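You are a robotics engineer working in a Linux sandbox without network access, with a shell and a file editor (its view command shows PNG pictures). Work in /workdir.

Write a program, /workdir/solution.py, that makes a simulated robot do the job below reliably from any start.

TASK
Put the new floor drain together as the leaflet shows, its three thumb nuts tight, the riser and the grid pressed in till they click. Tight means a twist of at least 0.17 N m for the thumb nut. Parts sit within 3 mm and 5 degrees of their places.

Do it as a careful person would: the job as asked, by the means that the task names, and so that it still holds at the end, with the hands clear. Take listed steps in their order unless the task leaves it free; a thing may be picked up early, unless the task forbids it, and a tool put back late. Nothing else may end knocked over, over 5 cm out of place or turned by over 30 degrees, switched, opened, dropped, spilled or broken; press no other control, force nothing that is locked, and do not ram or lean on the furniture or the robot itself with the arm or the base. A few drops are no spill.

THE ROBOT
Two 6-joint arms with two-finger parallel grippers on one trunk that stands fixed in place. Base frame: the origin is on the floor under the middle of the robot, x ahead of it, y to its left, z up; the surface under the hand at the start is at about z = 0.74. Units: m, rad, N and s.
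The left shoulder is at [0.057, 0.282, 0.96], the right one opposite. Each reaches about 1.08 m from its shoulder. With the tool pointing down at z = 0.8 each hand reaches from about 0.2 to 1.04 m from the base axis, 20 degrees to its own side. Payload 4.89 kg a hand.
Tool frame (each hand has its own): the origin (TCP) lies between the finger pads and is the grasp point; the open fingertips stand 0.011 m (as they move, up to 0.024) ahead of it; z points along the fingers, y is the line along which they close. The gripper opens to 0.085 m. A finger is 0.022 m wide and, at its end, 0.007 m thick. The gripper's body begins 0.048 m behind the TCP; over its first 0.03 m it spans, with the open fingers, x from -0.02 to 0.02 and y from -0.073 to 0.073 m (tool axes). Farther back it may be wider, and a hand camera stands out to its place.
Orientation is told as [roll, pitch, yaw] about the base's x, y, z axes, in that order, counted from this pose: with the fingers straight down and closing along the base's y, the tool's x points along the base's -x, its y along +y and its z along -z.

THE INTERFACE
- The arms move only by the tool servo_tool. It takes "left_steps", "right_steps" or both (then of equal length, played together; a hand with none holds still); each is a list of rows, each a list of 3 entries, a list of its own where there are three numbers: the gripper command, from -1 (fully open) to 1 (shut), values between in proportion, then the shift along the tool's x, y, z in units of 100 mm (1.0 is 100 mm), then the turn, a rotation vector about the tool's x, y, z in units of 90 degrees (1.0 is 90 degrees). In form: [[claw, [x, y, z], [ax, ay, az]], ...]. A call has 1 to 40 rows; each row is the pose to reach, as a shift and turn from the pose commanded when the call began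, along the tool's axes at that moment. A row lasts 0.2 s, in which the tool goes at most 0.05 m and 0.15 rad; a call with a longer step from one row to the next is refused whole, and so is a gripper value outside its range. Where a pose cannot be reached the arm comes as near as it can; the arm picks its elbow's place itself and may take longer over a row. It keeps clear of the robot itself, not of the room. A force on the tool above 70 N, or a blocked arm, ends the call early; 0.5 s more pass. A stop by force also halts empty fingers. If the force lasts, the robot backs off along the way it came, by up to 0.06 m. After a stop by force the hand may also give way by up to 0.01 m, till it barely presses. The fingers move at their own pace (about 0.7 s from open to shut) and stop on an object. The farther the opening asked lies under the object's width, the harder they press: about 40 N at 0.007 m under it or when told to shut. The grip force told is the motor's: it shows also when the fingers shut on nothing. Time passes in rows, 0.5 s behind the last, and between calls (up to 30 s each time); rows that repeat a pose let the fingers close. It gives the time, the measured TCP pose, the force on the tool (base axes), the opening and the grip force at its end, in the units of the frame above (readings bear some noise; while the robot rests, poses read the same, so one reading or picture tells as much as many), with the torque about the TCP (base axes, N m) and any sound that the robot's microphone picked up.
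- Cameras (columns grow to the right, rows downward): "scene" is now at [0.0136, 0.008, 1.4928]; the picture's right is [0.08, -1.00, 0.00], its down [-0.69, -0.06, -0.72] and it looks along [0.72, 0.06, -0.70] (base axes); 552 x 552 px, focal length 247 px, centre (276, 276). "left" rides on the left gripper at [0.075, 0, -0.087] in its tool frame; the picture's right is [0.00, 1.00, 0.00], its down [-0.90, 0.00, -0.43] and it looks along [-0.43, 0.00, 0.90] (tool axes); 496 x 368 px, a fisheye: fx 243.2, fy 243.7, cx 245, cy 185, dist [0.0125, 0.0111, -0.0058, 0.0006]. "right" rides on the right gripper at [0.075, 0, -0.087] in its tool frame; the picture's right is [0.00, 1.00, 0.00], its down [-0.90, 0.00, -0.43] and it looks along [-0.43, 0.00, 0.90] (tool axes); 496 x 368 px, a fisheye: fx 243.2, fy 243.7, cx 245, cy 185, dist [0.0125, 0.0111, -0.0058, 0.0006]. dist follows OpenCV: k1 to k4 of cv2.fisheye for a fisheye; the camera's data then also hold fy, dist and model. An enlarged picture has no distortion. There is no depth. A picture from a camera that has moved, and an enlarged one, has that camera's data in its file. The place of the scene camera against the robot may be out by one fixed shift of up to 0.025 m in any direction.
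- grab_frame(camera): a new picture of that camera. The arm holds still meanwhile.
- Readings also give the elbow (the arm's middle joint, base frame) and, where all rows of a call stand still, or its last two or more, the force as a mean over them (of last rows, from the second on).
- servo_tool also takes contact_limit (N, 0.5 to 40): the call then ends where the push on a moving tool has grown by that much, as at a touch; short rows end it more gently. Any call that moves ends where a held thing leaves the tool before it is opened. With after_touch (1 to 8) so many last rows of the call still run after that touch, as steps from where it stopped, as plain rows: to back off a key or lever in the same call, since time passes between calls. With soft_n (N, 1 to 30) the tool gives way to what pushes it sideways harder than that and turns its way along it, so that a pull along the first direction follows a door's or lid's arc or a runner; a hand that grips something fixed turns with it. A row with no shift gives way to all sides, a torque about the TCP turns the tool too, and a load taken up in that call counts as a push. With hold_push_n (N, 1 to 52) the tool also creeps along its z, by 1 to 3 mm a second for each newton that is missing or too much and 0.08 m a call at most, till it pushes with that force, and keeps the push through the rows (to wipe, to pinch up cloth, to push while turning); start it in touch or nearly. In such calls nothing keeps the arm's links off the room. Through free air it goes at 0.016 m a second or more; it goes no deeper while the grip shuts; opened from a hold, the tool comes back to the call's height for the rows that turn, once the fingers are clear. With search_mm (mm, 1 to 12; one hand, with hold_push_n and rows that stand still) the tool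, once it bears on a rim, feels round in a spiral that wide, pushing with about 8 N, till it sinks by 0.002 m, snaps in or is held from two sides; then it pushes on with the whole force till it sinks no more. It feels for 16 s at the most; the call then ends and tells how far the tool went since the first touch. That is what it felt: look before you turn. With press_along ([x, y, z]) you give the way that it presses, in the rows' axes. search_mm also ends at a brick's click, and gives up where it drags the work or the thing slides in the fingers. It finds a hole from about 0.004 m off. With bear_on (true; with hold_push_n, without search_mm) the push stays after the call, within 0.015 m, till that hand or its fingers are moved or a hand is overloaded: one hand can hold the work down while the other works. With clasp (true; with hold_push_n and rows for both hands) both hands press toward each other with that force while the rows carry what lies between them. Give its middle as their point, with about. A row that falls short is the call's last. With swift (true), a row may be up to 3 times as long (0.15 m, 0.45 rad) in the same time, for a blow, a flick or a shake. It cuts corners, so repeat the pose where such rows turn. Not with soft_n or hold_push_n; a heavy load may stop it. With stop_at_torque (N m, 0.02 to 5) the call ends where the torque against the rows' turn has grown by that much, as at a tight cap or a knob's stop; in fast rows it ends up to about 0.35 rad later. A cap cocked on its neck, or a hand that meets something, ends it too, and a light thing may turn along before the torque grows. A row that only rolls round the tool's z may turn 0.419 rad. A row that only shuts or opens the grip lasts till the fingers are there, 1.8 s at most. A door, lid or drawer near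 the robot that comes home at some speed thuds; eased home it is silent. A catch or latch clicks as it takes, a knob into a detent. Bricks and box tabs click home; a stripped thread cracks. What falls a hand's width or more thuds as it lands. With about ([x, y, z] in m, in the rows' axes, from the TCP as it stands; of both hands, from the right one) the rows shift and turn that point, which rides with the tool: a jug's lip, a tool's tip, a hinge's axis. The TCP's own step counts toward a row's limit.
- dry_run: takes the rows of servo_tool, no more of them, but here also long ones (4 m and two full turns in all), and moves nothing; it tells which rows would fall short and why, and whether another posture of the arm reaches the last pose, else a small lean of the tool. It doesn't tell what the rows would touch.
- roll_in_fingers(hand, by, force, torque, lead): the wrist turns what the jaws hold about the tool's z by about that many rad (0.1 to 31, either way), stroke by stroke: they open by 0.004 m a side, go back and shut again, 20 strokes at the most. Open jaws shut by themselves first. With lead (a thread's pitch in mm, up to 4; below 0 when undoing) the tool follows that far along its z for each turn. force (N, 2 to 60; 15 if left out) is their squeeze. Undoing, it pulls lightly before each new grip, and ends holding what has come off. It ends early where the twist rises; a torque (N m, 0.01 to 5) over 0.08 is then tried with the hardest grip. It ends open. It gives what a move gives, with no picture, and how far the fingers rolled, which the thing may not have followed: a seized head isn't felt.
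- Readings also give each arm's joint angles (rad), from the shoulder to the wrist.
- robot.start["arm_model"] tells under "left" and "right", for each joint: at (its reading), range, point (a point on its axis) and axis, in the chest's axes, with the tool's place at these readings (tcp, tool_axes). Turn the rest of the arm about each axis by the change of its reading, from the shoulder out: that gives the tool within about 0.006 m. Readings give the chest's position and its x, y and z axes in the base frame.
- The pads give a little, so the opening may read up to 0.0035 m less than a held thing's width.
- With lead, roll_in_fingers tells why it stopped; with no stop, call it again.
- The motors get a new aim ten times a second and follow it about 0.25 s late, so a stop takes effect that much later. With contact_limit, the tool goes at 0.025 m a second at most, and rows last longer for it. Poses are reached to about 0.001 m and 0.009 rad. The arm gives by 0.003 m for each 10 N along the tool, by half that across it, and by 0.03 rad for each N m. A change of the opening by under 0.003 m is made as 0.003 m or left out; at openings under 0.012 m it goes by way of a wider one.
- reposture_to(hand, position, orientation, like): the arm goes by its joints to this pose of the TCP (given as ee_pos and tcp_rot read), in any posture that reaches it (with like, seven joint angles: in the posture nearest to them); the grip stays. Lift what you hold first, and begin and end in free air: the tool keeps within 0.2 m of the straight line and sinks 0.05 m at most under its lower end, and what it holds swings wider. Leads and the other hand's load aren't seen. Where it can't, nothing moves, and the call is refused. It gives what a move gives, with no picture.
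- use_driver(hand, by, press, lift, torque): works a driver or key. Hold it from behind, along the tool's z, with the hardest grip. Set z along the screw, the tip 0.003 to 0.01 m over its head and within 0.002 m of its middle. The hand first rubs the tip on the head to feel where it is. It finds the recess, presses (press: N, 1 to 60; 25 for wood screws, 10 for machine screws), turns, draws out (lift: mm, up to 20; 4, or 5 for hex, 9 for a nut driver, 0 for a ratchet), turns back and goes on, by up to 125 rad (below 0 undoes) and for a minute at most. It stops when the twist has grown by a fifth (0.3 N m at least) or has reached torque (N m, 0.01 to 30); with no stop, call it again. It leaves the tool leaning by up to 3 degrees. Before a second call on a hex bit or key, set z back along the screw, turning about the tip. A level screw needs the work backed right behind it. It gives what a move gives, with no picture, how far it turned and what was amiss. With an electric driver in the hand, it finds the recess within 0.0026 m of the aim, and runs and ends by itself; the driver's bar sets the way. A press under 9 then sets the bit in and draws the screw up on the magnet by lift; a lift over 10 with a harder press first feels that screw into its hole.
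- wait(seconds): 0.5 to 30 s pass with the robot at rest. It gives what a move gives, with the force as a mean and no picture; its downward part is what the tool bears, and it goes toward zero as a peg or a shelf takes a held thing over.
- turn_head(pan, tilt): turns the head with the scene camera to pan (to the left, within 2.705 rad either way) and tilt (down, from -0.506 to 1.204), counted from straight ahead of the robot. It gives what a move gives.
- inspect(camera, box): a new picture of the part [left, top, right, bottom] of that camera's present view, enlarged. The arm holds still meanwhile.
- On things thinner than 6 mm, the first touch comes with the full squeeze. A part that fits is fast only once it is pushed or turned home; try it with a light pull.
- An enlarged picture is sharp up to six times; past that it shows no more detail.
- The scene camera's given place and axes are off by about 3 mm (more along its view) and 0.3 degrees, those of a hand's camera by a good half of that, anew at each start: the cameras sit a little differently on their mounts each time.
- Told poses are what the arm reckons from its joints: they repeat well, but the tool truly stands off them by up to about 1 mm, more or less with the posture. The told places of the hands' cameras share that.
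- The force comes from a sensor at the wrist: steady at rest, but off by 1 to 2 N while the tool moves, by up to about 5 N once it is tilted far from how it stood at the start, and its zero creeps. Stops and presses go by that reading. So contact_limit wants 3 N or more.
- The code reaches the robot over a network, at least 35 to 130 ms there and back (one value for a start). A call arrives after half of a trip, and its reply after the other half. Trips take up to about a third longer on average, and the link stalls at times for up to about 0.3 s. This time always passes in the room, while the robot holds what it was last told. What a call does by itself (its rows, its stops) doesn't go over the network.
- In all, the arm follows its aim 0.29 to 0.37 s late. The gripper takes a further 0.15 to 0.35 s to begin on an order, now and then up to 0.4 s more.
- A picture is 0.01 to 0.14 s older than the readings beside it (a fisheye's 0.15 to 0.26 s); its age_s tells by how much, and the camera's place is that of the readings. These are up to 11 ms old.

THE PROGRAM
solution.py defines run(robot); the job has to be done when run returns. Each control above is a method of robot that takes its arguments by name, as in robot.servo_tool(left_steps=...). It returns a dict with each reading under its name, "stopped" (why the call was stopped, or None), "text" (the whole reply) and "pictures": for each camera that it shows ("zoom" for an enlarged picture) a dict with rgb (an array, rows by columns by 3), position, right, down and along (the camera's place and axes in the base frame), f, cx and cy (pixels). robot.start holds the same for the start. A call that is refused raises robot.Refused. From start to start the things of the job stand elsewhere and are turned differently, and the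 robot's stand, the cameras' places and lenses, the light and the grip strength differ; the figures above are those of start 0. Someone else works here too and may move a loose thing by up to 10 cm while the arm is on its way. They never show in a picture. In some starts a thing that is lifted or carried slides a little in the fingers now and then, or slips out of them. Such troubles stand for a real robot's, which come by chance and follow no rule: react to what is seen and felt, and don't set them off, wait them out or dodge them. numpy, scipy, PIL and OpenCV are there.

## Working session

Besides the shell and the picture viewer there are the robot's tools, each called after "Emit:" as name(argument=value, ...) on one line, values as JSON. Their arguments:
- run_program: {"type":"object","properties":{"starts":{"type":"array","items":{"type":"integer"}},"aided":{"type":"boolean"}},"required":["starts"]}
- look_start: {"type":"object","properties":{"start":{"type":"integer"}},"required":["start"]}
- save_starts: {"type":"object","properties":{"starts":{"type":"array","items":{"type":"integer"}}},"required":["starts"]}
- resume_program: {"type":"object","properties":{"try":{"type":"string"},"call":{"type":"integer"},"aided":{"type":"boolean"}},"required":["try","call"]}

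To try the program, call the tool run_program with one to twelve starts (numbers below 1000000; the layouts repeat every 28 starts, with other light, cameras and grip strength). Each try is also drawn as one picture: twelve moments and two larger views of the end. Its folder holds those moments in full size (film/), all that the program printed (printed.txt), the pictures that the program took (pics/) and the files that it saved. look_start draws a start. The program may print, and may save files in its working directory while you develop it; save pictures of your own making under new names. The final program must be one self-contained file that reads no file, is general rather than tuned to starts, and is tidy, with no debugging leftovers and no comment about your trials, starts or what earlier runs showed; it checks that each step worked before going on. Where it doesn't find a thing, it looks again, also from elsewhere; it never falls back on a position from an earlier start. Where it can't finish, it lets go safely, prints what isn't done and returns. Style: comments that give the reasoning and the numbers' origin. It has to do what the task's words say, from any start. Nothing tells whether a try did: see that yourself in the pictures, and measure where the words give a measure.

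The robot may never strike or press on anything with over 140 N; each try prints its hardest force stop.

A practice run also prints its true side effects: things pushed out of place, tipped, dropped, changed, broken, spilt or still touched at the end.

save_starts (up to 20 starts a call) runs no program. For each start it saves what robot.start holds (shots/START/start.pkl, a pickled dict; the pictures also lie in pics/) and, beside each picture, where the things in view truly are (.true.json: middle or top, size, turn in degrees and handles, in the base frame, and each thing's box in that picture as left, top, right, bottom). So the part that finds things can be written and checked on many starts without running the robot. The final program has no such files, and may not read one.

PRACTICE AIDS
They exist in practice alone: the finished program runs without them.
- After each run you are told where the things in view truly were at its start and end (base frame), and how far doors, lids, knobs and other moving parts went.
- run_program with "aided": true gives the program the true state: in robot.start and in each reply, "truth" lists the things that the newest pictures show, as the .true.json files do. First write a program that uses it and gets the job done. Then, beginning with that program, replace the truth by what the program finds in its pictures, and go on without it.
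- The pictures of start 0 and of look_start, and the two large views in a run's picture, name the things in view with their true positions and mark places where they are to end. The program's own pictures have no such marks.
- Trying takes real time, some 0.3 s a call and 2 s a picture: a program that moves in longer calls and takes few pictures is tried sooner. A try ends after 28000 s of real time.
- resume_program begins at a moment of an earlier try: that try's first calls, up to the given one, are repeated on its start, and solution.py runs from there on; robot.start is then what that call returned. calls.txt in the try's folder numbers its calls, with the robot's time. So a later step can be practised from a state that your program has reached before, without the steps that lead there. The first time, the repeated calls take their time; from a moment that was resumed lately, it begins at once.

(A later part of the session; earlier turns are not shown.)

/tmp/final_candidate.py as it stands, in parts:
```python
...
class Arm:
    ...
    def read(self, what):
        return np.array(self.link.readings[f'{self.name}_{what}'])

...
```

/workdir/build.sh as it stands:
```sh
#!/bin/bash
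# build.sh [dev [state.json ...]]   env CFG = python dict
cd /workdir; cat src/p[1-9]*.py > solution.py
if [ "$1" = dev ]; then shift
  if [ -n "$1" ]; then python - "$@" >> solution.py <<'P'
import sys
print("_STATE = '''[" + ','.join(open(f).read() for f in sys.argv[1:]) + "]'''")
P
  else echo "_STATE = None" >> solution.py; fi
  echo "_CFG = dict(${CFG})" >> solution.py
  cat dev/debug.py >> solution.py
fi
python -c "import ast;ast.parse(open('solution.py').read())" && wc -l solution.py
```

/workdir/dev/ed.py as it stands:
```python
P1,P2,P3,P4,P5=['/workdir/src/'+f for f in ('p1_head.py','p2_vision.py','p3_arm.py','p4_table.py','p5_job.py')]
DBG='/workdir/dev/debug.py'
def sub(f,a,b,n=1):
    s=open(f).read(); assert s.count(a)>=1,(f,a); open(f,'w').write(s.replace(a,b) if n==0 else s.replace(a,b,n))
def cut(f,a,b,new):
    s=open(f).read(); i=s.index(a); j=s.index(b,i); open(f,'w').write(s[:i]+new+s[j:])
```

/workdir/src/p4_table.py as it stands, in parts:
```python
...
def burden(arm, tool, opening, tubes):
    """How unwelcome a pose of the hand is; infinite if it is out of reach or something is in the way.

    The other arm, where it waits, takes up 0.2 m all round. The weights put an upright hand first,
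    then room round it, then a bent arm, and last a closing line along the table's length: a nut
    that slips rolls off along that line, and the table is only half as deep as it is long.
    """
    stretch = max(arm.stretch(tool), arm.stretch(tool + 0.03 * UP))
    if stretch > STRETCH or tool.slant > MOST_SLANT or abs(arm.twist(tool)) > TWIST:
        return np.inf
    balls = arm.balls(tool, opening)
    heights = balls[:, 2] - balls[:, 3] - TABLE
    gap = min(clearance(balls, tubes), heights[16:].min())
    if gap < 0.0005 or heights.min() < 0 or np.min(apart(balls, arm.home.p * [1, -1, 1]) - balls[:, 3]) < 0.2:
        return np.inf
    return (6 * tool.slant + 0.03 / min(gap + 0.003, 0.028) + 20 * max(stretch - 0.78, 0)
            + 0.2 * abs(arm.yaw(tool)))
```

```bash
cd /workdir && cat src/p5_job.py
```

```text
# ---------------------------------------------------------------- The job

class Job:
    def __init__(self, robot):
        self.link = Link(robot)
        self.arms = [Arm(self.link, 'left', 1), Arm(self.link, 'right', -1)]
        self.leader = self.arms[0]  # the arm that went over the table last
        self.pot = None
        self.leaflet = None
        self.loose = []
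        self.rests = []
        self.room = None            # two corners of a box round all that lay on the table: surely table
        self.surveys = 0
        self.searches = 0           # blind searches since one last led to a part
        self.drags = 0
        self.calibrated = False
        self.outlet_known = False
        self.wary = False           # whether something may lie otherwise than is known
        self.fitted = []
        self.lifts = [None] * 3     # for each stud, how far its nut stands above the seat
        self.tight = []
        self.clicked = []
        self.first_sight = None     # where the held nut was seen, in the tool's frame, as it was gripped

    # ---- What stands where

    def seat(self, part, stud=0):
        return self.pot * Pose(part.seat * UP + (STUD_CIRCLE * heading(STUDS[stud]) if part is NUT else 0))

    def studs(self):
        """The studs, and the nuts that are on them, with their poses."""
        seats = [self.seat(NUT, stud) for stud in range(3)]
        return ([(STUD, seat + -NUT.seat * UP) for seat in seats]
                + [(NUT, seat + lift * UP) for seat, lift in zip(seats, self.lifts) if lift is not None])

    def drain(self):
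        """The parts of the drain so far, with their poses."""
        return [*((part, self.seat(part)) for part in (POT, *self.fitted) if part is not NUT),
                (OUTLET, self.pot * OUTLET_PLACE), *self.studs()]

    def lying(self, but=None):
        """The loose parts that no hand holds, with their poses."""
        left_out = [but, *(arm.load for arm in self.arms)]
        return [(thing.part, thing.pose) for thing in self.loose if thing not in left_out]

    def rods(self):
        """The leaflet as level rods, 3 cm apart, just behind its front."""
        if self.leaflet is None:
            return []
        return [(ROD, self.leaflet * Pose(point + [0.005, 0, 0], turn(np.array([np.pi / 2, 0, 0]))))
                for point in leaflet_face(0, np.arange(0.02, 0.3, 0.03))]

    def posts(self):
        """All that stands on the table, the leaflet aside."""
        return posts_of([*(self.drain() if self.pot else []), *self.lying(), *self.rests])

    def skyline(self):
        """A height that clears the posts, and after a mishap even a clamp ring that stands on its edge."""
        return np.max(self.posts()[:, 2], initial=TABLE + (0.15 if self.wary else 0.095))

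    @property
    def landmark(self):
        """The part that shows best where the drain stands."""
        return RING if RING in self.fitted else POT

    # ---- Moving about

    def other(self, arm):
        return self.arms[arm is self.arms[0]]

    def nearest_arm(self, place):
        return min(self.arms, key=lambda arm: apart(arm.base, place))

    def above(self, arm, tool, extra=0.0):
        """The pose, raised till hand and load are 1 cm over the skyline."""
        return arm.within_reach(tool + max(self.skyline() + 0.01 + extra - arm.undersides(tool)[:, 2].min(), 0) * UP)

    def travel(self, arm, goal, opening=None, settle=0):
        """Up, then over to the goal or to above it."""
        raised = self.above(arm, arm.tool)
        if raised.p[2] > arm.tool.p[2] + 0.004:
            arm.move(raised)
        if opening is not None:
            arm.aim_fingers(opening)
        arm.move(self.above(arm, goal), settle=settle)

    def carry(self, arm, goal, settle=0):
        """Takes the load to the goal or to above it, low and round things, so that it can't fall far."""
        # The table counts as a wide post, for a load that swings lower on the way than at its ends.
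        posts, steps = np.vstack([self.posts(), [0, 0, TABLE + 0.005, 9]]), np.arange(33)
        tools = arm.between(*(tool + (TABLE + 0.02 - arm.undersides(tool)[:, 2].min()) * UP
                              for tool in (arm.tool, goal)), steps / 32)
        discs = np.array([arm.undersides(tool) for tool in tools])
        way = goal.p - arm.tool.p
        sideways = heading(np.arctan2(way[1], way[0]) + np.pi / 2)

        def plan(corner, detour):
            """The way that bends aside at one step: its cost, its shifts and the rise that each stretch needs."""
            shifts = np.interp(steps, (0, corner, 32), (0, detour, 0))[:, None] * sideways
            path = discs + np.pad(shifts, ((0, 0), (0, 1)))[:, None]
            rises = headroom(path, posts)
            rises[-1] = max(rises[-1], goal.p[2] - tools[-1].p[2])
            lengths = apart(path[1:, -1], path[:-1, -1])
            # It isn't worth coming down for less than 5 cm of the way.
            shortest = 1 + 2 * int(min(0.025 / (lengths.mean() + 1e-6), 31))
            rises = grey_closing(np.maximum(rises[1:], rises[:-1]), shortest)
            # A way 4 cm higher counts double; a nut that fell into the pot could not be got out again.
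            risk = 1 + 25 * rises + 30 * (apart(path[1:, -1], self.pot.p) < 0.055) * (arm.load.part is NUT)
            bend = tools[corner] + shifts[corner]
            astray = detour and (self.inside(path[corner, -1]) < 0.02 or arm.stretch(bend) > STRETCH)
            return np.inf if astray else lengths @ risk + 0.1 * abs(detour), shifts, rises, corner * bool(detour)

        routes = [plan(corner, 0.03 * detour) for corner in (8, 16, 24) for detour in range(-7, 8)]
        _, shifts, rises, corner = min(routes, key=itemgetter(0))
        levels = np.digitize(rises, (0.008, 0.04))  # over the bare table, over flat parts, over tall ones
        for _, stretch in groupby(steps[:-1], lambda step: (levels[step], step < corner)):
            stretch = list(stretch)
            for step in (stretch[0], stretch[-1] + 1):
                tool = arm.within_reach(tools[step] + shifts[step] + rises[stretch].max() * UP)
                if step == 32 or np.linalg.norm(tool.p - arm.tool.p) > 0.003:
                    arm.move(tool, settle=settle * (step == 32))

    def inside(self, place):
        """How far a place lies inside the room; less than zero outside it."""
        return min(*(place[:2] - self.room[0]), *(self.room[1] - place[:2]))

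    def before_leaflet(self, place):
        """How far a place lies before the leaflet's foot; infinitely far if it lies beside it."""
        behind, aside, _ = self.leaflet.inward(place) if self.leaflet else (0, 1, 0)
        return -behind if abs(aside) < 0.3 else np.inf

    def park(self, arm):
        if np.linalg.norm(arm.tool.p - arm.home.p) > 0.02:
            self.travel(arm, arm.home, OPEN)

    def engage(self, arm):
        """Gives this arm the table."""
        self.park(self.other(arm))
        self.leader = arm
        return arm

    def hover(self, arm, place, twist=0.0):
        """Takes the empty hand to where its camera looks down on the place from about 25 cm."""
        tool = arm.upright(np.array([*place[:2], TABLE + 0.17]), twist)
        tool, rods = self.above(arm, tool + 0.02 * tool.x, 0.04), tubes_of(self.rods())
        while clearance(arm.balls(tool, OPEN), rods) < 0.015:
            tool += -0.01 * self.leaflet.x
        self.travel(arm, tool, OPEN, settle=1)

    # ---- Looking

    def spot(self, views, part, middle, reach):
        """The places where the part stands upright in whole views, the best fit first."""
        fits = [fit([view], part, place, ON_TABLE, 0.01) for view in views for place in view.find(part, middle, reach)]
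        found = []
        for pose, quality in sorted(fits, key=lambda result: -result[1]):
            printed = self.before_leaflet(pose.p) < 0  # the leaflet has pictures of all the parts
            if quality > GOOD_FIT and not printed and all(apart(pose.p, other.p) > 0.02 for other in found):
                found.append(pose)
        return found

    def survey(self):
        """Finds the drain, and the parts whose places aren't known, from high above; each time from elsewhere."""
        aside = (0.2, 0.14, 0.3)[self.surveys % 3]
        self.surveys += 1
        views = []
        for arm in self.arms:  # from this height the two fisheyes take in all the table that the arms reach
            self.travel(arm, Pose([0.76, aside * arm.side, 1.18], hand_axes(0)), OPEN, settle=1)
        for arm in self.arms:  # the second picture looks farther ahead, to the leaflet
            views.append(arm.look())
            arm.move(Pose([0.78, aside * arm.side, 1.18], hand_axes(0, np.array([0, -0.22, 0]))), settle=1)
            views.append(arm.look())
        self.leaflet = self.leaflet or find_leaflet(views)
        middle = np.array([0.8, 0, TABLE])
        for pose in self.spot(views, self.landmark, middle + self.landmark.seat * UP, 0.6)[:1]:
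            if self.pot is None or apart(pose.p, self.pot.p) > 0.006:  # more than such a view's error
                self.pot = Pose([*pose.p[:2], TABLE], self.pot.R if self.pot else np.eye(3))
                self.outlet_known = False
        if self.pot is None:
            raise Mishap('the pot is not to be seen')
        # Whatever shows within the drain's outline is no loose part.
        block = Part('drain', ((0, 0.05, 0, 0.05), (0, 0.078, 0.05, 0.092 if NUT in self.fitted else 0.06)))
        for view in views:
            view.screens = [(block, self.pot)]
        for part in dict.fromkeys(ORDER):
            if self.missing(part):
                known = [pose for other, pose in self.lying() if other is part]
                poses = self.spot(views, part, middle + REST.height * UP * (part in (SEAL, RING)), 0.6)
                poses = [pose for pose in poses if all(apart(pose.p, other.p) > 0.02 for other in known)]
                self.loose += [Thing(part, pose, self.room is None) for pose in poses[:self.missing(part)]]
        if self.room is None:
            self.rests = [(REST, Pose([*pose.p[:2], TABLE])) for part, pose in self.lying() if part in (SEAL, RING)]
            places = [pose.p[:2] for _, pose in [*self.lying(), (POT, self.pot)]]
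            # The table's near edge may be right before the nearest part; its other edges are farther off.
            self.room = np.array([np.min(places, 0) - [0, 0.08], np.max(places, 0) + 0.08])
        for part in ORDER[len(self.fitted):][:1]:  # the part that is due may have fallen, and lie any way up
            if self.missing(part):
                for view in views:
                    view.screens = [*self.drain(), *self.lying(), *self.rods()]
                places = search(views, part, self.room + [[-0.06], [0.06]])[:2]
                # In the drain or under its flange, it may not show from afar.
                places[1:1] = [self.seat(part, stud) for stud in range(ORDER.count(part))]
                self.loose.append(Thing(part, places[self.searches % len(places)], False))
                self.searches += 1

    def missing(self, part):
        return ORDER.count(part) - self.fitted.count(part) - sum(thing.part is part for thing in self.loose)

    def locate(self, thing):
        """Measures a thing that may lie any way up, from three sides; once more if it lay off to one side."""
        part = thing.part
        for _ in range(2):
            middle, screens, views = part.middle(thing.pose), [*self.drain(), *self.lying(thing)], []
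            arm = self.engage(self.nearest_arm(middle))
            for twist in (1.7, -1.7, 0):
                self.hover(arm, middle, twist * arm.side)
                views.append(arm.look(part, Pose(middle - part.height / 2 * UP), screens, 0.05))
            thing.pose, quality = discern(views, part, thing.pose)
            if quality < 0.25 or apart(part.middle(thing.pose), middle) < 0.03:  # nothing there, or well in view
                break
        if any(np.linalg.norm(part.middle(pose) - part.middle(thing.pose)) < 0.012
               for other, pose in screens if other is part):
            quality = 0.0  # this is another nut, whose place is known: two can't have their middles so close
        # The sieve casts its colour on the riser's wall, which blurs its edge; a nut on its side glints.
        blurred = part is SIEVE and apart(thing.pose.p, self.pot.p) < 0.01
        if quality < (0.35 if blurred else 0.42 if part is NUT else GOOD_FIT):
            self.loose.remove(thing)
            if quality > 0.1:  # a scrap of it shows
                self.make_room(thing)
            raise Mishap(f'the {part.name} is not where it was last seen')
        thing.pose, thing.sure, self.searches = views[-1].align(part, thing.pose), True, 0

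    def sight(self, arm, part, pose, spread, screens):
        """Measures a part that is expected at the pose, or was shifted from there.

        Returns its pose and the enlarged view, or twice None. The enlarged view has a margin of 14 mm;
        the whole view is searched 14 cm round, as someone may move a thing by 10 cm.
        """
        for _ in range(2):
            view = arm.look(part, pose, screens)
            found, quality = fit([view], part, pose, spread, 0.006)
            if quality > GOOD_FIT and apart(found.p, pose.p) < 0.014:
                return found, view
            others = [other for kind, other in screens if kind is part]
            places = [place for place in self.spot([arm.look(screens=screens)], part, pose.p, 0.14)
                      if all(apart(place.p, other.p) > 0.02 for other in others)]
            if not places:
                break
            pose = Pose(min(places[:1 + 2 * (part is NUT)], key=lambda place: apart(place.p, pose.p)).p, pose.R)
        return None, None

    def sight_drain(self, arm):
        """Measures the drain's place and turn from where the hand is; returns the view, or None if it doesn't show."""
        mark = self.landmark
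        screens = [(part, pose) for part, pose in self.drain() if part in (RISER, NUT)] + self.lying()
        pose, view = self.sight(arm, mark, self.seat(mark), LEVEL if self.calibrated else ANY_HEIGHT, screens)
        if pose is None:
            return None
        view.screens = [screen for screen in view.screens if screen[0] is not NUT or screen not in screens]
        # A stud shows 16 mm of its side over the flange, 5 mm over the ring; its top is chamfered by 1 mm.
        lifts, side = list(zip(STUDS, self.lifts)), 0.016 if mark is POT else 0.005
        bare = [(stud, STUD.height - 0.001, STUD.radius, side) for stud, lift in lifts if lift is None]
        nuts = [(stud, NUT.seat + lift + NUT.height, NUT.radius, 0) for stud, lift in lifts if lift is not None]
        pot = pose + -mark.seat * UP
        moved = apart(pot.p, self.pot.p)
        self.outlet_known &= bool(moved < 0.012)  # the hands' own work shifts it less than that
< truncated lines 269-552 >
...arm.load.part in (CUP, NUT) else (0, 0.05)  # these two roll far if they fall from high up
        return best_of([arm.within_reach(tool + shift) for shift in product(shifts, shifts, rises)], cost) or tool

    def line_up(self, arm, stud):
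        """Measures load and drain from one place near the seat, so that the camera's errors cancel.

        Returns the tool's pose for fitting, or None if the load has to be taken anew.
        """
        for go in (self.carry, self.travel, self.travel):  # the way is low only while the pot's place is trusted
            tool = self.plan_fit(arm, stud)
            if tool is None:
                return None
            go(arm, self.vantage(arm, self.above(arm, tool)), settle=1)
            arm.load.vantages.append(arm.tool)
            if not self.check_hold(arm):
                return None
            if self.sight_drain(arm):
                return self.plan_fit(arm, stud)
        raise Mishap('the pot is not where it was')

    def lower(self, arm, tool):
        """Lowers the load by touch; returns whether it came to rest on its seat."""
        part = arm.load.part
        self.travel(arm, tool)
        arm.move(tool + (part.entry + 0.006) * UP, settle=3)
        idle = arm.read('wrist_force')[2]
        arm.move(tool + -0.004 * UP, touch=4)  # contact_limit wants 3 N or more
        return arm.tool.p[2] - tool.p[2] < part.slack and (part is not NUT or self.catch_thread(arm, idle))

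    def bring(self, thing, stud=0):
        """Takes the thing to its seat; returns the arm, which still holds it."""
        part, arm = thing.part, None
        for _ in range(6):
            takers = [arm for arm in self.arms if self.can_fit(arm, part, stud)]
            if not takers:
                raise Mishap(f'the seat of the {part.name} is out of reach')
            if not thing.sure:
                self.locate(thing)
            arm = arm or self.pick(thing, takers)
            tool = arm in takers and self.line_up(arm, stud)
            if tool and self.lower(arm, tool):
                return arm
            if not tool or part is NUT:  # other parts are lined up once more as they are held
                self.set_down(arm, takers)
                arm = None
        raise Mishap(f'the {part.name} does not go onto its seat')

    def is_seated(self, thing):
        """Whether a part that was just measured sits on its seat: within the task's 3 mm, and 4 of its 5 degrees."""
        part, pose = thing.part, thing.pose
        if apart(pose.p, self.pot.p) > 0.025 or abs(pose.p[2] - TABLE - part.seat) > 0.003 or pose.tilt > 0.07:
            return False
        if part is RING:  # it hides the pot, but can lie level at that height only with the studs through it
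            return True
        self.over_drain(self.engage(self.leader))  # the pot may have been nudged
        return apart(pose.p, self.pot.p) < 0.003

    def fit_part(self, part):
        """Puts cup, seal, ring, riser or sieve in place, unless it is seen to be there."""
        thing = self.find_loose(part)[0]
        for _ in range(4):
            if self.is_seated(thing):
                self.loose.remove(thing)
                self.fitted.append(part)
                return
            self.bring(thing).release()
            thing.pose, thing.sure = self.seat(part), False
            self.locate(thing)
        raise Mishap(f'the {part.name} does not stay on its seat')

    def press(self, arm, part):
        """Pushes down till the part clicks, which takes up to 30 N."""
        for force in (22, 32, 42):
            if self.link.clicks <= len(self.clicked):
                arm.push_down(force)
        if self.link.clicks <= len(self.clicked):
            raise Mishap(f'the {part.name} does not click in')
        self.clicked.append(part)
        print(f'The {part.name} has clicked in.')
        self.link.clicks = len(self.clicked)

    def press_riser(self):
        """The open fingers stand just on the riser's rim, one on each side, so the push is straight."""
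        arm = self.engage(self.nearest_arm(self.pot.p))
        self.over_drain(arm)
        tool = arm.upright(self.seat(RISER).p + (RISER.height + fingertip(OPEN)) * UP)
        arm.move(tool + 0.012 * UP)
        arm.move(tool + -0.002 * UP, touch=5)
        self.press(arm, RISER)

    def fit_grid(self):
        thing = self.find_loose(GRID)[0]
        arm = self.bring(thing)
        self.press(arm, GRID)
        self.loose.remove(thing)
        self.fitted.append(GRID)
        arm.release()

    def find_loose(self, part):
        things = [thing for thing in self.loose if thing.part is part]
        if not things:
            raise Mishap(f'no loose {part.name} is to be seen')
        return things

    # ---- The thumb nuts (24 mm wide: openings of 18 or 19 mm hold one, 34 or 36 mm pass round it)

    def catch_thread(self, arm, idle):
        """Turns the nut back, then on by a whole stroke; returns whether a light pull shows that it holds.

        The first strokes stop at 0.06 N m, before the nut can take the loose pot far round with it.
        """
        arm.roll(arm.twist(arm.tool) - TWIST, 0.018)
        arm.roll(2 * TWIST, 0.018, stop_at_torque=0.06)
        level = arm.tool
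        for lift in (0.004, 0.007):
            arm.move(level + lift * UP, settle=3)
            if idle - arm.read('wrist_force')[2] > 1.2:  # tipping the pot takes about 2 N
                arm.move(level)
                return True
        return False

    def count_started(self, thing, stud):
        self.loose.remove(thing)
        self.fitted.append(NUT)
        self.lifts[stud] = 0.004

    def sight_nut(self, arm, stud):
        """Measures a started nut; one that isn't upright on its stud counts as loose again."""
        expected = self.seat(NUT, stud) + self.lifts[stud] * UP
        view = arm.look(NUT, expected)
        pose, quality = fit([view], NUT, expected, LEVEL, 0.005)
        if quality < GOOD_FIT or apart(pose.p, expected.p) > 0.005 or view.bore(pose) < -0.5:
            self.lifts[stud] = None
            self.fitted.remove(NUT)
            self.loose.append(Thing(NUT, expected, False))
            raise Mishap('a nut is not to be seen on its stud')
        return pose

    def start_nut(self):
        """Sets a nut on a free stud and gives it two strokes, which leave it 4 mm above its seat."""
        def effort(thing, stud):
            """The length of the way; much more where no one hand, upright, reaches both its ends."""
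            ends = np.array([thing.pose.p, self.seat(NUT, stud).p])
            return apart(*ends) + 10 * min(np.maximum(apart(arm.base, ends), 0.89).sum() for arm in self.arms)

        free = [stud for stud in range(3) if self.lifts[stud] is None]
        thing, stud = min(product(self.find_loose(NUT), free), key=lambda pair: effort(*pair))
        if thing.pose.p[2] > TABLE + RING.seat and thing.pose.tilt < 0.15:
            self.over_drain(self.engage(self.leader))
            if apart(thing.pose.p, self.seat(NUT, stud).p) < 0.007:  # beside the stud it would be 11 mm off
                return self.count_started(thing, stud)
        arm = self.bring(thing, stud)
        arm.load = None
        self.count_started(thing, stud)
        arm.roll(arm.twist(arm.tool) - TWIST, 0.034)
        arm.roll(2 * TWIST, 0.019, stop_at_torque=0.06)
        arm.set_fingers(0.034)
        self.over_drain(arm)  # the light pot may have swung round the stud
        self.sight_nut(arm, stud)

    def plan_steady(self, helper, worker, tool):
        """A pose in which the helper's fingertips bear on the ring, clear of the worker's turning hand."""
        swept = np.vstack([worker.balls(pose, 0.034) for pose in (tool.spun(angle) for angle in around(16))]
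                          + [worker.balls(pose, OPEN)
                             for pose in worker.between(worker.home, tool + 0.04 * UP, np.linspace(0, 1, 12))])
        tubes = tubes_of([*self.studs(), *self.lying(), *self.rods()])

        def cost(option):
            balls = helper.balls(option, 0.02)
            gap = np.min(np.linalg.norm(balls[:, None, :3] - swept[:, :3], axis=2) - balls[:, 3:] - swept[:, 3])
            return burden(helper, option, 0.02, tubes) + 0.05 / min(gap, 0.05) if gap > 0.005 else np.inf

        options = []
        for angle, swing, lean in product(around(24), np.linspace(-0.9, 0.9, 7), (0.6, 0.75)):
            # Pressed near its inner edge, over the pot's wall, the drain doesn't tip.
            contact = self.pot.outward(0.056 * heading(angle) + (RING.seat + RING.height) * UP)
            outward = self.pot.yaw + angle + swing
            axes = hand_axes(outward + np.pi, lean * heading(outward + np.pi / 2))
            options.append(Pose(contact - axes @ [0.011, 0, 0.024], axes))
        return best_of(options, cost)

    def tighten(self, stud):
        """One hand holds the light pot down, which would else spin, while the other tightens the nut."""
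        def on_nut(arm, nut):
            return arm.upright(nut.p + (0.006 + fingertip(NUT.grips[0].width)) * UP)

        def nut():
            return self.seat(NUT, stud) + self.lifts[stud] * UP

        planned = self.pot
        for worker in sorted(self.arms, key=lambda arm: arm.side * (self.pot.p[1] - nut().p[1])):
            helper = self.other(worker)
            steady = self.can_fit(worker, NUT, stud) and self.plan_steady(helper, worker, on_nut(worker, nut()))
            if steady:
                break
        else:
            raise Mishap('the pot cannot be steadied')
        expected = nut()
        self.over_drain(self.engage(helper))
        if apart(nut().p, expected.p) > 0.008 or not self.outlet_known:
            return  # the pot stands otherwise than the plan had it, so the step is planned anew
        steady = self.pot * planned.inverse() * steady
        self.travel(helper, steady, 0.02)
        helper.move(steady + 0.008 * UP)
        helper.move(steady + -0.004 * UP, touch=4)
        if abs(helper.tool.p[2] - steady.p[2]) > 0.005:
            raise Mishap('the fingers did not come to bear on the ring')
        helper.push_down(12, bear_on=True)  # friction under the fingers and the pot then holds against 0.3 N m
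        self.leader = worker
        self.travel(worker, on_nut(worker, nut()) + 0.04 * UP, 0.05, settle=1)
        pose = self.sight_nut(worker, stud)
        worker.aim_fingers(0.036)
        worker.move(on_nut(worker, pose), touch=5)
        self.lifts[stud] = 0.002
        torque = self.turn_tight(worker)
        worker.set_fingers(0.036)
        if torque < 0.22:  # the 0.17 asked for, and a margin for the sensor
            raise Mishap('a nut does not come tight')
        self.lifts[stud] = 0.0
        self.tight.append(stud)
        print(f'A thumb nut is tight, at {torque:.2f} N m.')
        worker.move(on_nut(worker, pose) + 0.04 * UP)
        for arm in (worker, helper):
            self.park(arm)

    def turn_tight(self, arm):
        """Runs the nut down and tightens it; returns the torque at the end.

        The aim is 0.28 N m: well over the 0.17 asked for, and under the 0.36 at which the fingers slip.
        """
        for _ in range(8):  # a stroke is most of a turn, and at most six turns remain
            arm.roll(arm.twist(arm.tool) - TWIST, 0.034)
            zero = arm.read('wrist_torque')[2]
            if arm.roll(2 * TWIST, 0, stop_at_torque=0.13)['stopped']:
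                break
        if arm.twist(arm.tool) < -0.5:  # too little of the wrist's range is left
            arm.roll(-3, 0.034)
        angle = 0.4
        for _ in range(8):  # the torque grows by about 0.12 N m a radian as the seal is squeezed
            arm.roll(min(angle, arm.twist(arm.tool) + TWIST), 0)
            torque = arm.read('wrist_torque')[2] - zero
            if torque > 0.25:
                break
            angle = np.clip((0.28 - torque) / 0.12, 0.15, 0.6)
        return torque

    # ---- The whole

    def to_do(self):
        """The steps that remain, in their order: what each is called, and how it is done."""
        steps = [(f'fit the {part.name}', partial(self.fit_part, part))
                 for part in (CUP, SEAL, RING) if part not in self.fitted]
        steps += [('start a thumb nut', self.start_nut)] * self.lifts.count(None)
        steps += [('tighten a thumb nut', partial(self.tighten, stud)) for stud in range(3) if stud not in self.tight]
        steps += [('fit the riser', partial(self.fit_part, RISER))] * (RISER not in self.fitted)
        steps += [('press the riser in', self.press_riser)] * (RISER not in self.clicked)
        steps += [('fit the sieve', partial(self.fit_part, SIEVE))] * (SIEVE not in self.fitted)
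        return steps + [('press the grid in', self.fit_grid)] * (GRID not in self.fitted)

    def work(self):
        """Does what remains of the job."""
        self.survey()
        if not self.calibrated:
            self.calibrate()
        for _ in range(40):  # thirteen steps, each of which may have to be planned anew
            if not self.to_do():
                break
            for thing in [thing for thing in self.loose if not thing.sure]:
                self.locate(thing)
            self.wary = False
            if self.outlet_known:
                self.slide_drain()
            _, step = self.to_do()[0]
            (step if self.outlet_known else self.find_outlet)()
        for arm in self.arms:
            self.park(arm)

    def free_hands(self):
        """Puts down what is held and parks both arms, the one that came last first."""
        for arm in (self.leader, self.other(self.leader)):
            if arm.load in self.loose:
                with suppress(Mishap):
                    self.set_down(arm, self.arms)
            if arm.load:  # there is no way to a free spot, so it is lowered gently onto what is beneath it
                arm.load.sure = False
                arm.move(arm.tool + -0.2 * UP, touch=4)
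            if arm.load or arm.read('finger_force') > 5:
                arm.load = None
                arm.set_fingers(min(arm.opening + 0.009, OPEN))
            self.park(arm)

    def run(self):
        """Works till the job is done, or till one step has gone wrong ten times."""
        setbacks = []  # how many steps remained at each mishap
        while setbacks.count(len(self.to_do())) < 10:
            try:
                if setbacks:
                    self.free_hands()
                self.work()
                break
            except Mishap as mishap:
                print(f'Looking afresh: {mishap}.')
                setbacks.append(len(self.to_do()))
                self.wary = True
        if self.to_do():
            with suppress(Mishap):
                self.free_hands()
            print('Not done: ' + ', '.join(name for name, _ in self.to_do()) + '.')
        else:
            print('The drain is put together.')


def run(robot):
    Job(robot).run()
```

```bash
cd /workdir && sed -n 265,555p src/p5_job.py
```

```text
        nuts = [(stud, NUT.seat + lift + NUT.height, NUT.radius, 0) for stud, lift in lifts if lift is not None]
        pot = pose + -mark.seat * UP
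        moved = apart(pot.p, self.pot.p)
        self.outlet_known &= bool(moved < 0.012)  # the hands' own work shifts it less than that
        turned, strength = view.align_pins(pot, bare + nuts, np.pi / 3 if self.outlet_known else np.pi)
        if bare and nuts:  # the nuts show from afar, but a bare stud tells the turn more finely
            turned = view.align_pins(turned, bare, 0.06)[0]
        clear = strength > 0.6  # three pins in plain sight give 1.5 or more
        self.pot = Pose(pot.p, turn((turned if clear else pot).yaw * UP))
        if not clear and moved > 0.003:
            self.outlet_known = False
        if arm.load and not self.outlet_known and (not clear or arm.load.part in (NUT, GRID)):
            raise Mishap('the pot has moved, and may have turned')
        return view

    def over_drain(self, arm, twist=0.0):
        """Takes the empty hand over the drain and measures it, from up to three sides; returns the view."""
        for swing in (0, 0.7, -0.7):
            self.hover(arm, self.pot.p, twist + swing)
            view = self.sight_drain(arm)
            if view:
                return view
        raise Mishap('the pot is not where it was')

    def find_outlet(self):
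        """The studs give the pot's turn but for a third of the circle; the outlet settles which."""
        def sharpness(pot):
            covering = [(part, pose) for part, pose in self.drain() if part in (POT, RING, RISER)] + self.lying()
            edges = np.concatenate([view.outlet_edges(pot, covering) for view in views])
            return edges.sum() / (len(edges) + 10)  # a handful of points proves little

        arm = self.engage(self.nearest_arm(self.pot.p))
        views = [self.over_drain(arm, -1.8 * arm.side)]
        self.outlet_known = True  # till the pot is seen to move
        views += [self.over_drain(arm, twist * arm.side) for twist in (0, 1.8)]
        self.pot = max((self.pot.spun(angle) for angle in around(3)), key=sharpness)

    def calibrate(self):
        """Finds how far each camera sits off its told place: that error turns with the hand, the pot doesn't."""
        for arm in self.arms:
            self.engage(arm)
            turns, places = [], []
            for twist in (1.8, 0, -1.8):
                view = self.over_drain(arm, twist * arm.side)
                turns.append(arm.tool.R)
                places.append(fit([view], POT, self.pot, ANY_HEIGHT, 0.002)[0].p - TABLE * UP)
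            system = np.vstack([np.hstack([-R, np.eye(3)[:, :2]]) for R in turns])
            solution = np.linalg.lstsq(system, np.concatenate(places), rcond=None)[0]
            if np.abs(system @ solution - np.concatenate(places)).max() > 0.0015:  # told poses are good to 1 mm
                raise Mishap('the pot moved while it was measured')
            arm.offset = arm.offset + solution[:3]
            self.pot = Pose([*solution[3:], TABLE], self.pot.R)
        self.calibrated = True

    # ---- Picking up and putting down

    def plan_grip(self, thing, takers, obstacles):
        """The arm, the grip, the tool's pose and the fingers' opening for taking the thing.

        Best is a hold with which one of the takers can fit it at once; next, one in which it can be
        stood upright on the table to be taken again. Shunned are what has failed before, brushing a rest
        and a shallow grip. The weights only set that order, on the scale of burden.
        """
        part, tubes = thing.part, tubes_of(obstacles)
        own, rests = tubes_of([(part, thing.pose)]), [tubes_of([rest]) for rest in self.rests]
        # The shallow grip that fits seal or ring would pinch off one that lies aslant and can give way.
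        grips = part.grips[1:] if part in (SEAL, RING) and thing.pose.tilt > 0.25 else part.grips

        def cost(option):
            arm, grip, tool, opening, lean = option
            total = burden(arm, tool, opening, tubes)
            if total == np.inf:
                return total
            balls = arm.balls(tool, opening)
            swept = np.vstack([balls - [*(back * tool.z), 0] for back in (0, 0.015, 0.03)])
            if (clearance(swept, own) < 0.0005 or clearance(swept, tubes) < 0
                    or arm.stretch(tool + -0.03 * tool.z) > STRETCH):
                return np.inf
            direct = arm in takers and grip is part.grips[0] and lean <= part.lean
            stands = np.min(thing.pose.inward(balls[16:-3, :3])[:, 2] - balls[16:-3, 3]) > 0.002 and lean < MOST_SLANT
            likeness = sum(np.exp(-np.sum((tool.p - miss.p) ** 2) / 0.03 ** 2 - np.sum((tool.R - miss.R) ** 2))
                           for miss in thing.misses)
            return (total + 2 * apart(arm.base, tool.p) + 4 * min(lean, 1.6) ** 2 + 8 * max(lean - 1.6, 0)
                    + 5 * (not direct) + 4 * (not stands) + 8 * likeness
                    + 6 * sum(clearance(balls, rest) < 0.003 for rest in rests) - 300 * min(grip.sink, 0.006))

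        for play in (0.016, 0.008):  # how much wider than the thing the fingers open; less in a tight place
            best = best_of([(arm, grip, tool, grip.width + play, lean) for grip in grips
                            for tool, lean in ways_to_hold(part, thing.pose, grip) for arm in self.arms], cost)
            if best:
                return best[:4]
        thing.sure = False
        self.make_room(thing)
        raise Mishap(f'there is no way to take hold of the {part.name}')

    def pick(self, thing, takers):
        """Takes the thing and returns the arm that holds it."""
        part = thing.part
        for _ in range(4):
            others = [*self.drain(), *self.lying(thing)]
            arm, grip, tool, opening = self.plan_grip(thing, takers, others + self.rods())
            thing.misses.append(tool)
            self.travel(self.engage(arm), tool + -0.03 * tool.z, OPEN, settle=1)
            expected = thing.pose
            # What lies aslant or in the drain has just been measured, and better than one view can.
            if expected.tilt < 0.02 and apart(expected.p, self.pot.p) > 0.05:
                pose, view = self.sight(arm, part, expected, ANY_HEIGHT if part in (SEAL, RING) else LEVEL, others)
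                if pose is None:
                    thing.sure = False
                    raise Mishap(f'the {part.name} is not where it was')
                thing.pose = view.align(part, pose)
            if apart(expected.p, thing.pose.p) < 0.012:  # else it was moved, and the grip is planned anew
                self.grasp(arm, thing, grip, tool + (thing.pose.p - expected.p), opening)
                thing.misses.clear()
                return arm
            thing.misses.pop()
        raise Mishap(f'the {part.name} does not stay put')

    def grasp(self, arm, thing, grip, tool, opening):
        """Goes in along the fingers and shuts them on the thing."""
        thing.sure = False
        arm.aim_fingers(opening)
        arm.move(arm.within_reach(tool + -0.03 * tool.z), settle=1)
        arm.move(tool, touch=5)
        if np.linalg.norm(arm.tool.p - tool.p) > 0.002:
            raise Mishap(f'the fingers met something on their way to the {thing.part.name}')
        arm.set_fingers(0)
        if not max(grip.width - 0.004, 0.0006) < arm.opening < grip.width + 0.005:  # the pads give by 3.5 mm
            raise Mishap(f'the fingers missed the {thing.part.name}')
        # The fingers centre the thing along y; along x and z it stays where it was.
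        hold = tool.inverse() * thing.pose + arm.tool.inward(tool.p) * [1, 0, 1]
        if grip.cant:  # they also square its faces up, turning it about the pinch
            pinch = Pose((fingertip(grip.width) - grip.sink) * UP)
            hold = pinch * Pose((0, 0, 0), turn(np.cross(hold.z, [0, np.sign(hold.z[1]), 0]))) * pinch.inverse() * hold
        arm.load, arm.grip, arm.hold = thing, grip, hold
        thing.pose, thing.sure = arm.tool * hold, True
        if thing.part is NUT:
            self.first_sight = self.sight_load(arm, ON_TABLE)[0]

    def sight_load(self, arm, spread):
        """The load's pose in the tool's frame as the camera sees it, and the quality of that fit."""
        part, pose = arm.load.part, arm.load.pose
        view = arm.look(part, pose)
        pose, quality = fit([view], part, pose, spread, 0.005)
        return arm.tool.inverse() * view.align(part, pose), quality

    def check_hold(self, arm):
        """Measures how the load sits in the fingers; returns whether it can be fitted like that."""
        part = arm.load.part
        if part is NUT:
            # The fingers hide much of a nut, which biases its fit; the change since the grip is free of that.
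            # Its thread finds the stud from little more than a millimetre off.
            return np.linalg.norm(self.sight_load(arm, ON_TABLE)[0].p - self.first_sight.p) < 0.0012
        hold, quality = self.sight_load(arm, IN_HAND)
        if quality > 0.4:  # less than a good fit, as the fingers hide part of the outline
            arm.hold, arm.load.pose = hold, arm.tool * hold
        return quality > 0.4

    def free_spots(self, arm, takers):
        """Places on the table for the arm's load that one of the takers reaches; near and roomy ones first."""
        posts, radius, spots = self.posts(), arm.load.part.radius, []
        for x, y in product(np.arange(0.5, 1.0, 0.015), np.arange(-0.55, 0.55, 0.015)):
            place = np.array([x, y, TABLE])
            gap = np.min(apart(posts, place) - posts[:, 3]) - radius
            # An upright hand reaches 0.918 m from its base; 0.87 leaves room for a grip on the far side.
            reached = min(apart(taker.base, place) for taker in takers) < 0.87 and apart(arm.base, place) < 0.918
            gap = min(gap, self.inside(place), self.before_leaflet(place) - radius)
            if gap > 0.003 and reached:
                # Room counts up to 6 cm, which the open fingers need.
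                spots.append((apart(place, arm.load.pose.p) - 6 * min(gap, 0.06), place))
        return [place for _, place in sorted(spots, key=itemgetter(0))[:200:5]]

    def plan_rest(self, arm, takers):
        """The tool's pose that sets the load on a free spot, as upright as the hand can hold it."""
        part, lean = arm.load.part, arm.hold.inverse().lean
        tubes = tubes_of([*self.drain(), *self.lying(), *self.rods(), *self.rests])
        for share, place in product(np.linspace(0, 1, 16), self.free_spots(arm, takers)):
            pose = Pose((0, 0, 0), turn(-share * lean))
            pose += -np.array([*part.middle(pose)[:2], bounds(part, pose)[4]])
            tool = best_of([Pose(place, turn(angle * UP)) * pose * arm.hold.inverse() for angle in around(24)],
                           lambda tool: burden(arm, tool, arm.grip.width + 0.01, tubes))
            if tool:
                return tool
        return None

    def set_down(self, arm, takers):
        """Puts the load down where one of the takers can get it, failing that where any hand can."""
        thing, tool = arm.load, self.plan_rest(arm, takers) or self.plan_rest(arm, self.arms)
        if tool is None:
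            raise Mishap(f'there is no free spot for the {thing.part.name}')
        self.carry(arm, tool)
        arm.move(tool + -0.004 * UP, touch=4)
        arm.release()
        planned = tool * arm.hold
        # Let go aslant or from a makeshift grip, it may topple.
        thing.sure = planned.tilt < 0.01 and arm.hold.slant < 0.3 and arm.grip is thing.part.grips[0]
        if planned.tilt < 0.01:
            thing.pose = Pose(planned.p)
        arm.move(arm.within_reach(arm.tool + -0.03 * arm.tool.z))

    def make_room(self, thing):
        """Slides the drain away from a thing that lies on the table so near that the flange covers it."""
        x, y, _, radius, bottom = bounds(thing.part, thing.pose)
        if bottom < TABLE + 0.01 and POT.tubes[0][1] < apart(np.array([x, y]), self.pot.p) < radius + 0.11:
            self.slide_drain(thing)

    def slide_drain(self, crowded=None):
        """Slides the drain, no farther than needed, to where both hands reach its middle and one each stud.

        Of the hand's reach of 0.918 m, 0.895 is used. A crowded thing gets 6 cm of room for the fingers.
        """
        studs = np.array([self.seat(NUT, stud).p for stud in range(3)])

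        def shortfall(shift):
            room = apart(crowded.pose.p, self.pot.p + shift) - POT.radius - crowded.part.radius if crowded else 1
            return (sum(max(apart(arm.base, self.pot.p + shift) - 0.895, 0) for arm in self.arms)
                    + sum(max(min(apart(arm.base, stud) for arm in self.arms) - 0.895, 0) for stud in studs + shift)
                    + max(0.06 - room, 0))

        def cost(shift):
            path = body + np.linspace(0.1, 1, 10)[:, None, None] * [*shift, 0]
            gap = np.min(apart(path[..., None, :], posts) - path[..., 3:] - posts[:, 3], initial=1.0)
            if gap < 0.006 or self.inside(self.pot.p + shift) < min(self.inside(self.pot.p), 0.03):
                return np.inf
            return np.linalg.norm(shift) + 8 * shortfall(shift) + 2 * max(0.025 - gap, 0)

        if shortfall(0) < 0.008 or self.drags == 5:
            return
        posts = posts_of(self.lying(crowded) + self.rests)
        body = posts_of([(POT, self.pot), (OUTLET, self.pot * OUTLET_PLACE)])
        shift = best_of([np.array([x, y, 0]) for x, y in product(np.arange(-0.15, 0.151, 0.005), repeat=2)], cost)
        if shift is None or shortfall(shift) > shortfall(0) - 0.005:
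            return
        self.drags += 1
        self.over_drain(self.engage(self.nearest_arm(self.pot.p)))
        handle = Thing(*((RISER, self.seat(RISER)) if RISER in self.fitted else (POT, self.pot)))
        passed = [(part, pose + -share * shift) for part, pose in self.lying() + self.rods() for share in (0, 0.5, 1)]
        arm, grip, tool, opening = self.plan_grip(handle, self.arms, passed + self.studs())
        self.travel(self.engage(arm), tool + -0.03 * tool.z)
        self.grasp(arm, handle, grip, tool, opening)
        arm.move(tool + shift + 0.001 * UP, pace=0.008)
        self.pot += shift
        arm.release()
        self.over_drain(arm)

    # ---- Fitting the parts

    def can_fit(self, arm, part, stud=0):
        """Whether the hand, upright, reaches the part's seat."""
        return any(arm.stretch(tool + 0.03 * UP) < STRETCH
                   for tool, _ in ways_to_hold(part, self.seat(part, stud), part.grips[0], [0]))

    def plan_fit(self, arm, stud):
        """The tool's pose that puts the load on its seat; None if it can't be fitted as it is held."""
        part = arm.load.part
        if arm.grip is not part.grips[0] or arm.hold.slant > part.lean + 0.06:
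            return None
        tools = [self.seat(part, stud).spun(angle) * arm.hold.inverse() for angle in around(part.turns)]
        tubes = tubes_of([*self.studs(), *self.lying(), *self.rods()])
        return best_of(tools, lambda tool: burden(arm, tool, arm.grip.width + 0.009, tubes))

    def vantage(self, arm, tool):
        """A pose of the hand near the given one from which the drain's rim and studs show past the load."""
        rim = self.pot.outward(0.082 * heading(around(36)) + 0.06 * UP)
        tops = self.pot.outward(STUD_CIRCLE * heading(STUDS) + STUD.height * UP)
        studs = np.vstack([tops + 0.006 * way for way in (*heading(around(4)), -2 * UP)])
        rods, screens = tubes_of(self.rods()), [(part, pose) for part, pose in self.drain() if part is RISER]
        # The grid's edge doesn't show against the riser, which has its colour.
        edge = np.vstack([(arm.load.part.radius + beyond) * heading(around(24)) for beyond in (-0.008, 0.005)])

        def cost(option):
            """In metres of way; a clear view is worth more than any of the shifts, and a new one more than an old.

            Past 0.6 rad off its axis, the fisheye stretches the pot's outline so that it fits badly.
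            """
            load = (option * arm.hold).p
            over_mouth = arm.load.part is NUT and apart(load, self.pot.p) < 0.06
            if over_mouth or clearance(arm.balls(option, OPEN), rods) < 0.005:
                return np.inf
            camera = arm.camera(option, screens)
            off_axis = np.arccos(min(unit(rim.mean(0) - camera.eye) @ camera.place.z, 1))
            return (np.linalg.norm(option.p - tool.p) + 0.2 * apart(load, arm.load.pose.p) + max(off_axis - 0.6, 0)
                    + 2 * sum(covers(*screen, camera.eye, load + edge).mean() for screen in screens)
                    - 0.5 * min(camera.shows(rim).mean(), 0.9) - 0.3 * camera.shows(studs).mean()
                    + 0.2 * sum(np.exp(-(apart(option.p, old.p) / 0.05) ** 2) for old in arm.load.vantages))

        shifts = np.arange(-0.18, 0.19, 0.03)
        rises = (0,) if arm.load.part in (CUP, NUT) else (0, 0.05)  # these two roll far if they fall from high up
        return best_of([arm.within_reach(tool + shift) for shift in product(shifts, shifts, rises)], cost) or tool

    def line_up(self, arm, stud):
```

```bash
cd /workdir && python - <<'P'
exec(open('/workdir/dev/ed.py').read())
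sub(P4,"and the table is only half as deep as it is long.","and the table's near edge is the closest one.")
P
sed -n 64,72p src/p4_table.py; CFG="" ./build.sh dev; cat dev/debug.py | head -120
```

```text
                yield tool + max(TABLE + 0.0007 - corner, 0) * UP, max(abs(lean), grip.cant)


def burden(arm, tool, opening, tubes):
    """How unwelcome a pose of the hand is; infinite if it is out of reach or something is in the way.

    The other arm, where it waits, takes up 0.2 m all round. The weights put an upright hand first,
    then room round it, then a bent arm, and last a closing line along the table's length: a nut
    that slips rolls off along that line, and the table's near edge is the closest one.
1999 solution.py


# ---------------- development only ----------------
import pickle as _pk, sys as _sys, traceback as _tb, json as _js, time as _tm
np.set_printoptions(precision=1, suppress=True, linewidth=220)
_log = open('log.txt', 'w'); _L = [None]; _n = [0]
_print = print
def _say(*a):
    _print(*a, file=_log, flush=True)
def print(*a):
    t = _L[0].readings['time_s'] if _L[0] else 0
    _say('##', t, *a)
    if str(a[0]).startswith(('Not','The')): _print(t, *a)
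_call = Link.__call__
def _who(depth=2):
    who = _sys._getframe(depth); names = []
    while who and len(names) < 3:
        if who.f_code.co_name not in ('play', 'run', '_w', '<lambda>', '<module>', 'move', 'look', '<listcomp>'): names.append(who.f_code.co_name)
        who = who.f_back
    return '<'.join(names)
def _logged(self, control, **kw):
    _L[0] = self; _n[0] += 1
    r = _call(self, control, **kw)
    if control == 'servo_tool':
        h = 'left' if 'left_steps' in kw else 'right'
        o = {k: v for k, v in kw.items() if 'steps' not in k and k != 'press_along'}
        _say(f"{_n[0]} t={r['time_s']} {h[0]} {_who()} p={r[h+'_ee_pos']} r={np.round(r[h+'_tcp_rot'],2).tolist()} F={r[h+'_wrist_force']} Mz={r[h+'_wrist_torque'][2]} w={r[h+'_width']} g={r[h+'_finger_force']}", o or '', 'STOP ' + r['stopped'][:150] if r['stopped'] else '', 'HEARD ' + str(r['heard']) if r.get('heard') else '')
    else:
        _say(f"{_n[0]} {control} {kw.get('camera')} {_who()}")
    return r
Link.__call__ = _logged
def _truth(part, pose, far=40):
    best = ''
    for t in (_L[0].readings.get('truth') or []):
        if part.name.split()[-1] == t['name'].split()[-1]:
            c = np.array(t['centre'])
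            if part.name == 'pot': c = c - 0.011 * heading(np.radians(t['yaw'] + 90))
            e = (part.middle(pose) - c) * 1e3 + (8 * UP if part.name == 'pot' else 0)
            if np.linalg.norm(e) < far: far = np.linalg.norm(e); best = f"err {e} tilt {t['tilt']} yaw {t['yaw']}"
    return best
def _draw(view, part, pose, text):
    im = np.clip(255 * (view.lens['rgb'] / 255.) ** 0.7, 0, 255).astype(np.uint8)
    P = outline(part, pose, view.eye)[0]
    if len(P):
        for u, v, s in zip(*view.pixels(P), view.shows(P)):
            if abs(u) < 2000 and abs(v) < 2000: cv2.circle(im, (int(u), int(v)), 1, (255, 0, 0) if s else (0, 0, 255), -1)
    cv2.putText(im, text, (4, 20), 0, 0.7, (255, 255, 0), 2)
    return im[..., ::-1]
_fit = fit
def fit(views, part, pose, spread, search=0.008):
    out, q = _fit(views, part, pose, spread, search)
    if len(views) == 1 and views[0].lens.get('model') != 'fisheye':
        _say(f"   fit {part.name} q={q:.2f} p={np.round(out.p,4).tolist()} moved(tool)={(out.p-pose.p)@views[0].tool.R*1e3} tilt={np.degrees(out.tilt):.1f} {_truth(part, out)}")
        cv2.imwrite(f'fit_{_n[0]:03d}.jpg', _draw(views[0], part, out, f"{_n[0]} {part.name} {q:.2f}"))
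    return out, q
def _pack(views):
    return [dict(lens={**v.lens, 'rgb': cv2.imencode('.png', v.lens['rgb'])[1]}, eye=v.eye, tool=(v.tool.p, v.tool.R), opening=v.opening, white=v.white,
                 screens=[(a.name, b.p, b.R) for a, b in v.screens]) for v in views]
_vinit = View.__init__
def _keepwhite(self, picture, white, *a): _vinit(self, picture, white, *a); self.white = white
View.__init__ = _keepwhite
_discern = discern
def discern(views, part, pose, *a):
    t0 = _tm.process_time(); out, q = _discern(views, part, pose, *a)
    print(f"discern {_n[0]} {part.name} q={q:.2f} mid={np.round(part.middle(out),4).tolist()} tilt={np.degrees(out.tilt):.1f} {_truth(part, out, 900)} cpu={_tm.process_time()-t0:.1f}")
    _pk.dump(dict(views=_pack(views), part=part.name, pose=(pose.p, pose.R), truth=_L[0].readings.get('truth')), open(f'loc_{_n[0]:03d}.pkl', 'wb'))
    cv2.imwrite(f'loc_{_n[0]:03d}.jpg', np.hstack([cv2.resize(_draw(v, part, out, f"{_n[0]} {part.name} {q:.2f}"), (400, 400)) for v in views]))
    return out, q
_search = search
def search(views, part, box):
    out = _search(views, part, box)
    if apart(*box) > 0.3:
        print(f"search {_n[0]} {part.name}", out and (np.round(part.middle(out[0]), 3).tolist(), _truth(part, out[0], 900)))
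        _pk.dump(dict(views=_pack(views), part=part.name, truth=_L[0].readings.get('truth')), open(f'srch_{_n[0]:03d}.pkl', 'wb'))
    return out
_bars = View.align_bars
def _logbars(self, pose):
    out = _bars(self, pose); print(f"bars {np.degrees(out.yaw) % 90:.1f}", _truth(GRID, out)); return out
View.align_bars = _logbars
_pins = View.align_pins
def _logpins(self, pose, *a):
    out, k = _pins(self, pose, *a); _say(f"   pins yaw={np.degrees(out.yaw):.1f} turned={np.degrees(wrap(out.yaw-pose.yaw)):.1f} k={k:.2f}"); return out, k
View.align_pins = _logpins
def _trace(name):
    f = getattr(Job, name)
    def _w(self, *a, **k):
        if name in ('fit_part', 'start_nut', 'tighten', 'free_hands', 'press_riser', 'fit_grid'): _save(self)
        if name == 'survey' and _skip: return _skip.pop()
        if name != 'plan_grip': print('>>', _n[0], name, *[getattr(x, 'name', getattr(getattr(x, 'part', None), 'name', x)) for x in a if not isinstance(x, (list, Pose))])
        r = f(self, *a, **k)
        if name == 'survey': _say('pot', self.pot and np.round(self.pot.p, 3).tolist(), [(t.part.name, np.round(t.pose.p, 3).tolist()) for t in self.loose], self.leaflet and np.round(self.leaflet.p, 2).tolist())
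        if name == 'find_outlet': print(f'outlet {np.degrees(self.pot.yaw):.0f}', _truth(POT, self.pot).split('yaw')[-1])
        if name == 'calibrate': print('offsets', [a.offset * 1e3 for a in self.arms], np.degrees(self.pot.yaw))
        if name == 'plan_grip': _say('   plan', r[0].name, a[0].part.grips.index(r[1]), f"slant {r[2].slant:.2f} lean {(r[2].inverse() * a[0].pose).slant:.2f} twist {r[0].twist(r[2]):.2f}")
        return r
    setattr(Job, name, _w)
for _name in 'survey calibrate find_outlet fit_part start_nut tighten set_down pick free_hands press_riser fit_grid plan_grip make_room'.split(): _trace(_name)
_skip = []
_PARTS = {p.name: p for p in (POT, REST, *ORDER)}
def _enc(o):
    if isinstance(o, Pose): return {'P': [o.p.tolist(), o.R.tolist()]}
    if isinstance(o, Part): return {'part': o.name}
    if isinstance(o, Thing): return {'T': [o.part, o.pose, o.sure, o.misses]}
    if isinstance(o, np.ndarray): return {'A': o.tolist(), 'd': str(o.dtype)}
    if isinstance(o, np.generic): return o.item()
def _dec(d):
    if 'P' in d: return Pose(d['P'][0], np.array(d['P'][1]))
    if 'part' in d: return _PARTS[d['part']]
    if 'T' in d: return Thing(*d['T'])
    if 'A' in d: return np.array(d['A'], d['d'])
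    return d
def _save(job):
    if any(a.load for a in job.arms): return
    st = {k: v for k, v in vars(job).items() if k not in ('link', 'arms', 'leader')}
    st['arms'] = [{k: getattr(a, k) for k in ('claw', 'offset', 'white')} for a in job.arms]
    st['time'] = job.link.readings['time_s']; st['n'] = _n[0]; st['leader'] = job.arms.index(job.leader); st['clicks'] = job.link.clicks
    _js.dump(st, open(f'state_{_n[0]:03d}.json', 'w'), default=_enc)
_init = Job.__init__
def _resumed(self, robot):
    _t0 = robot.start['time_s']
```

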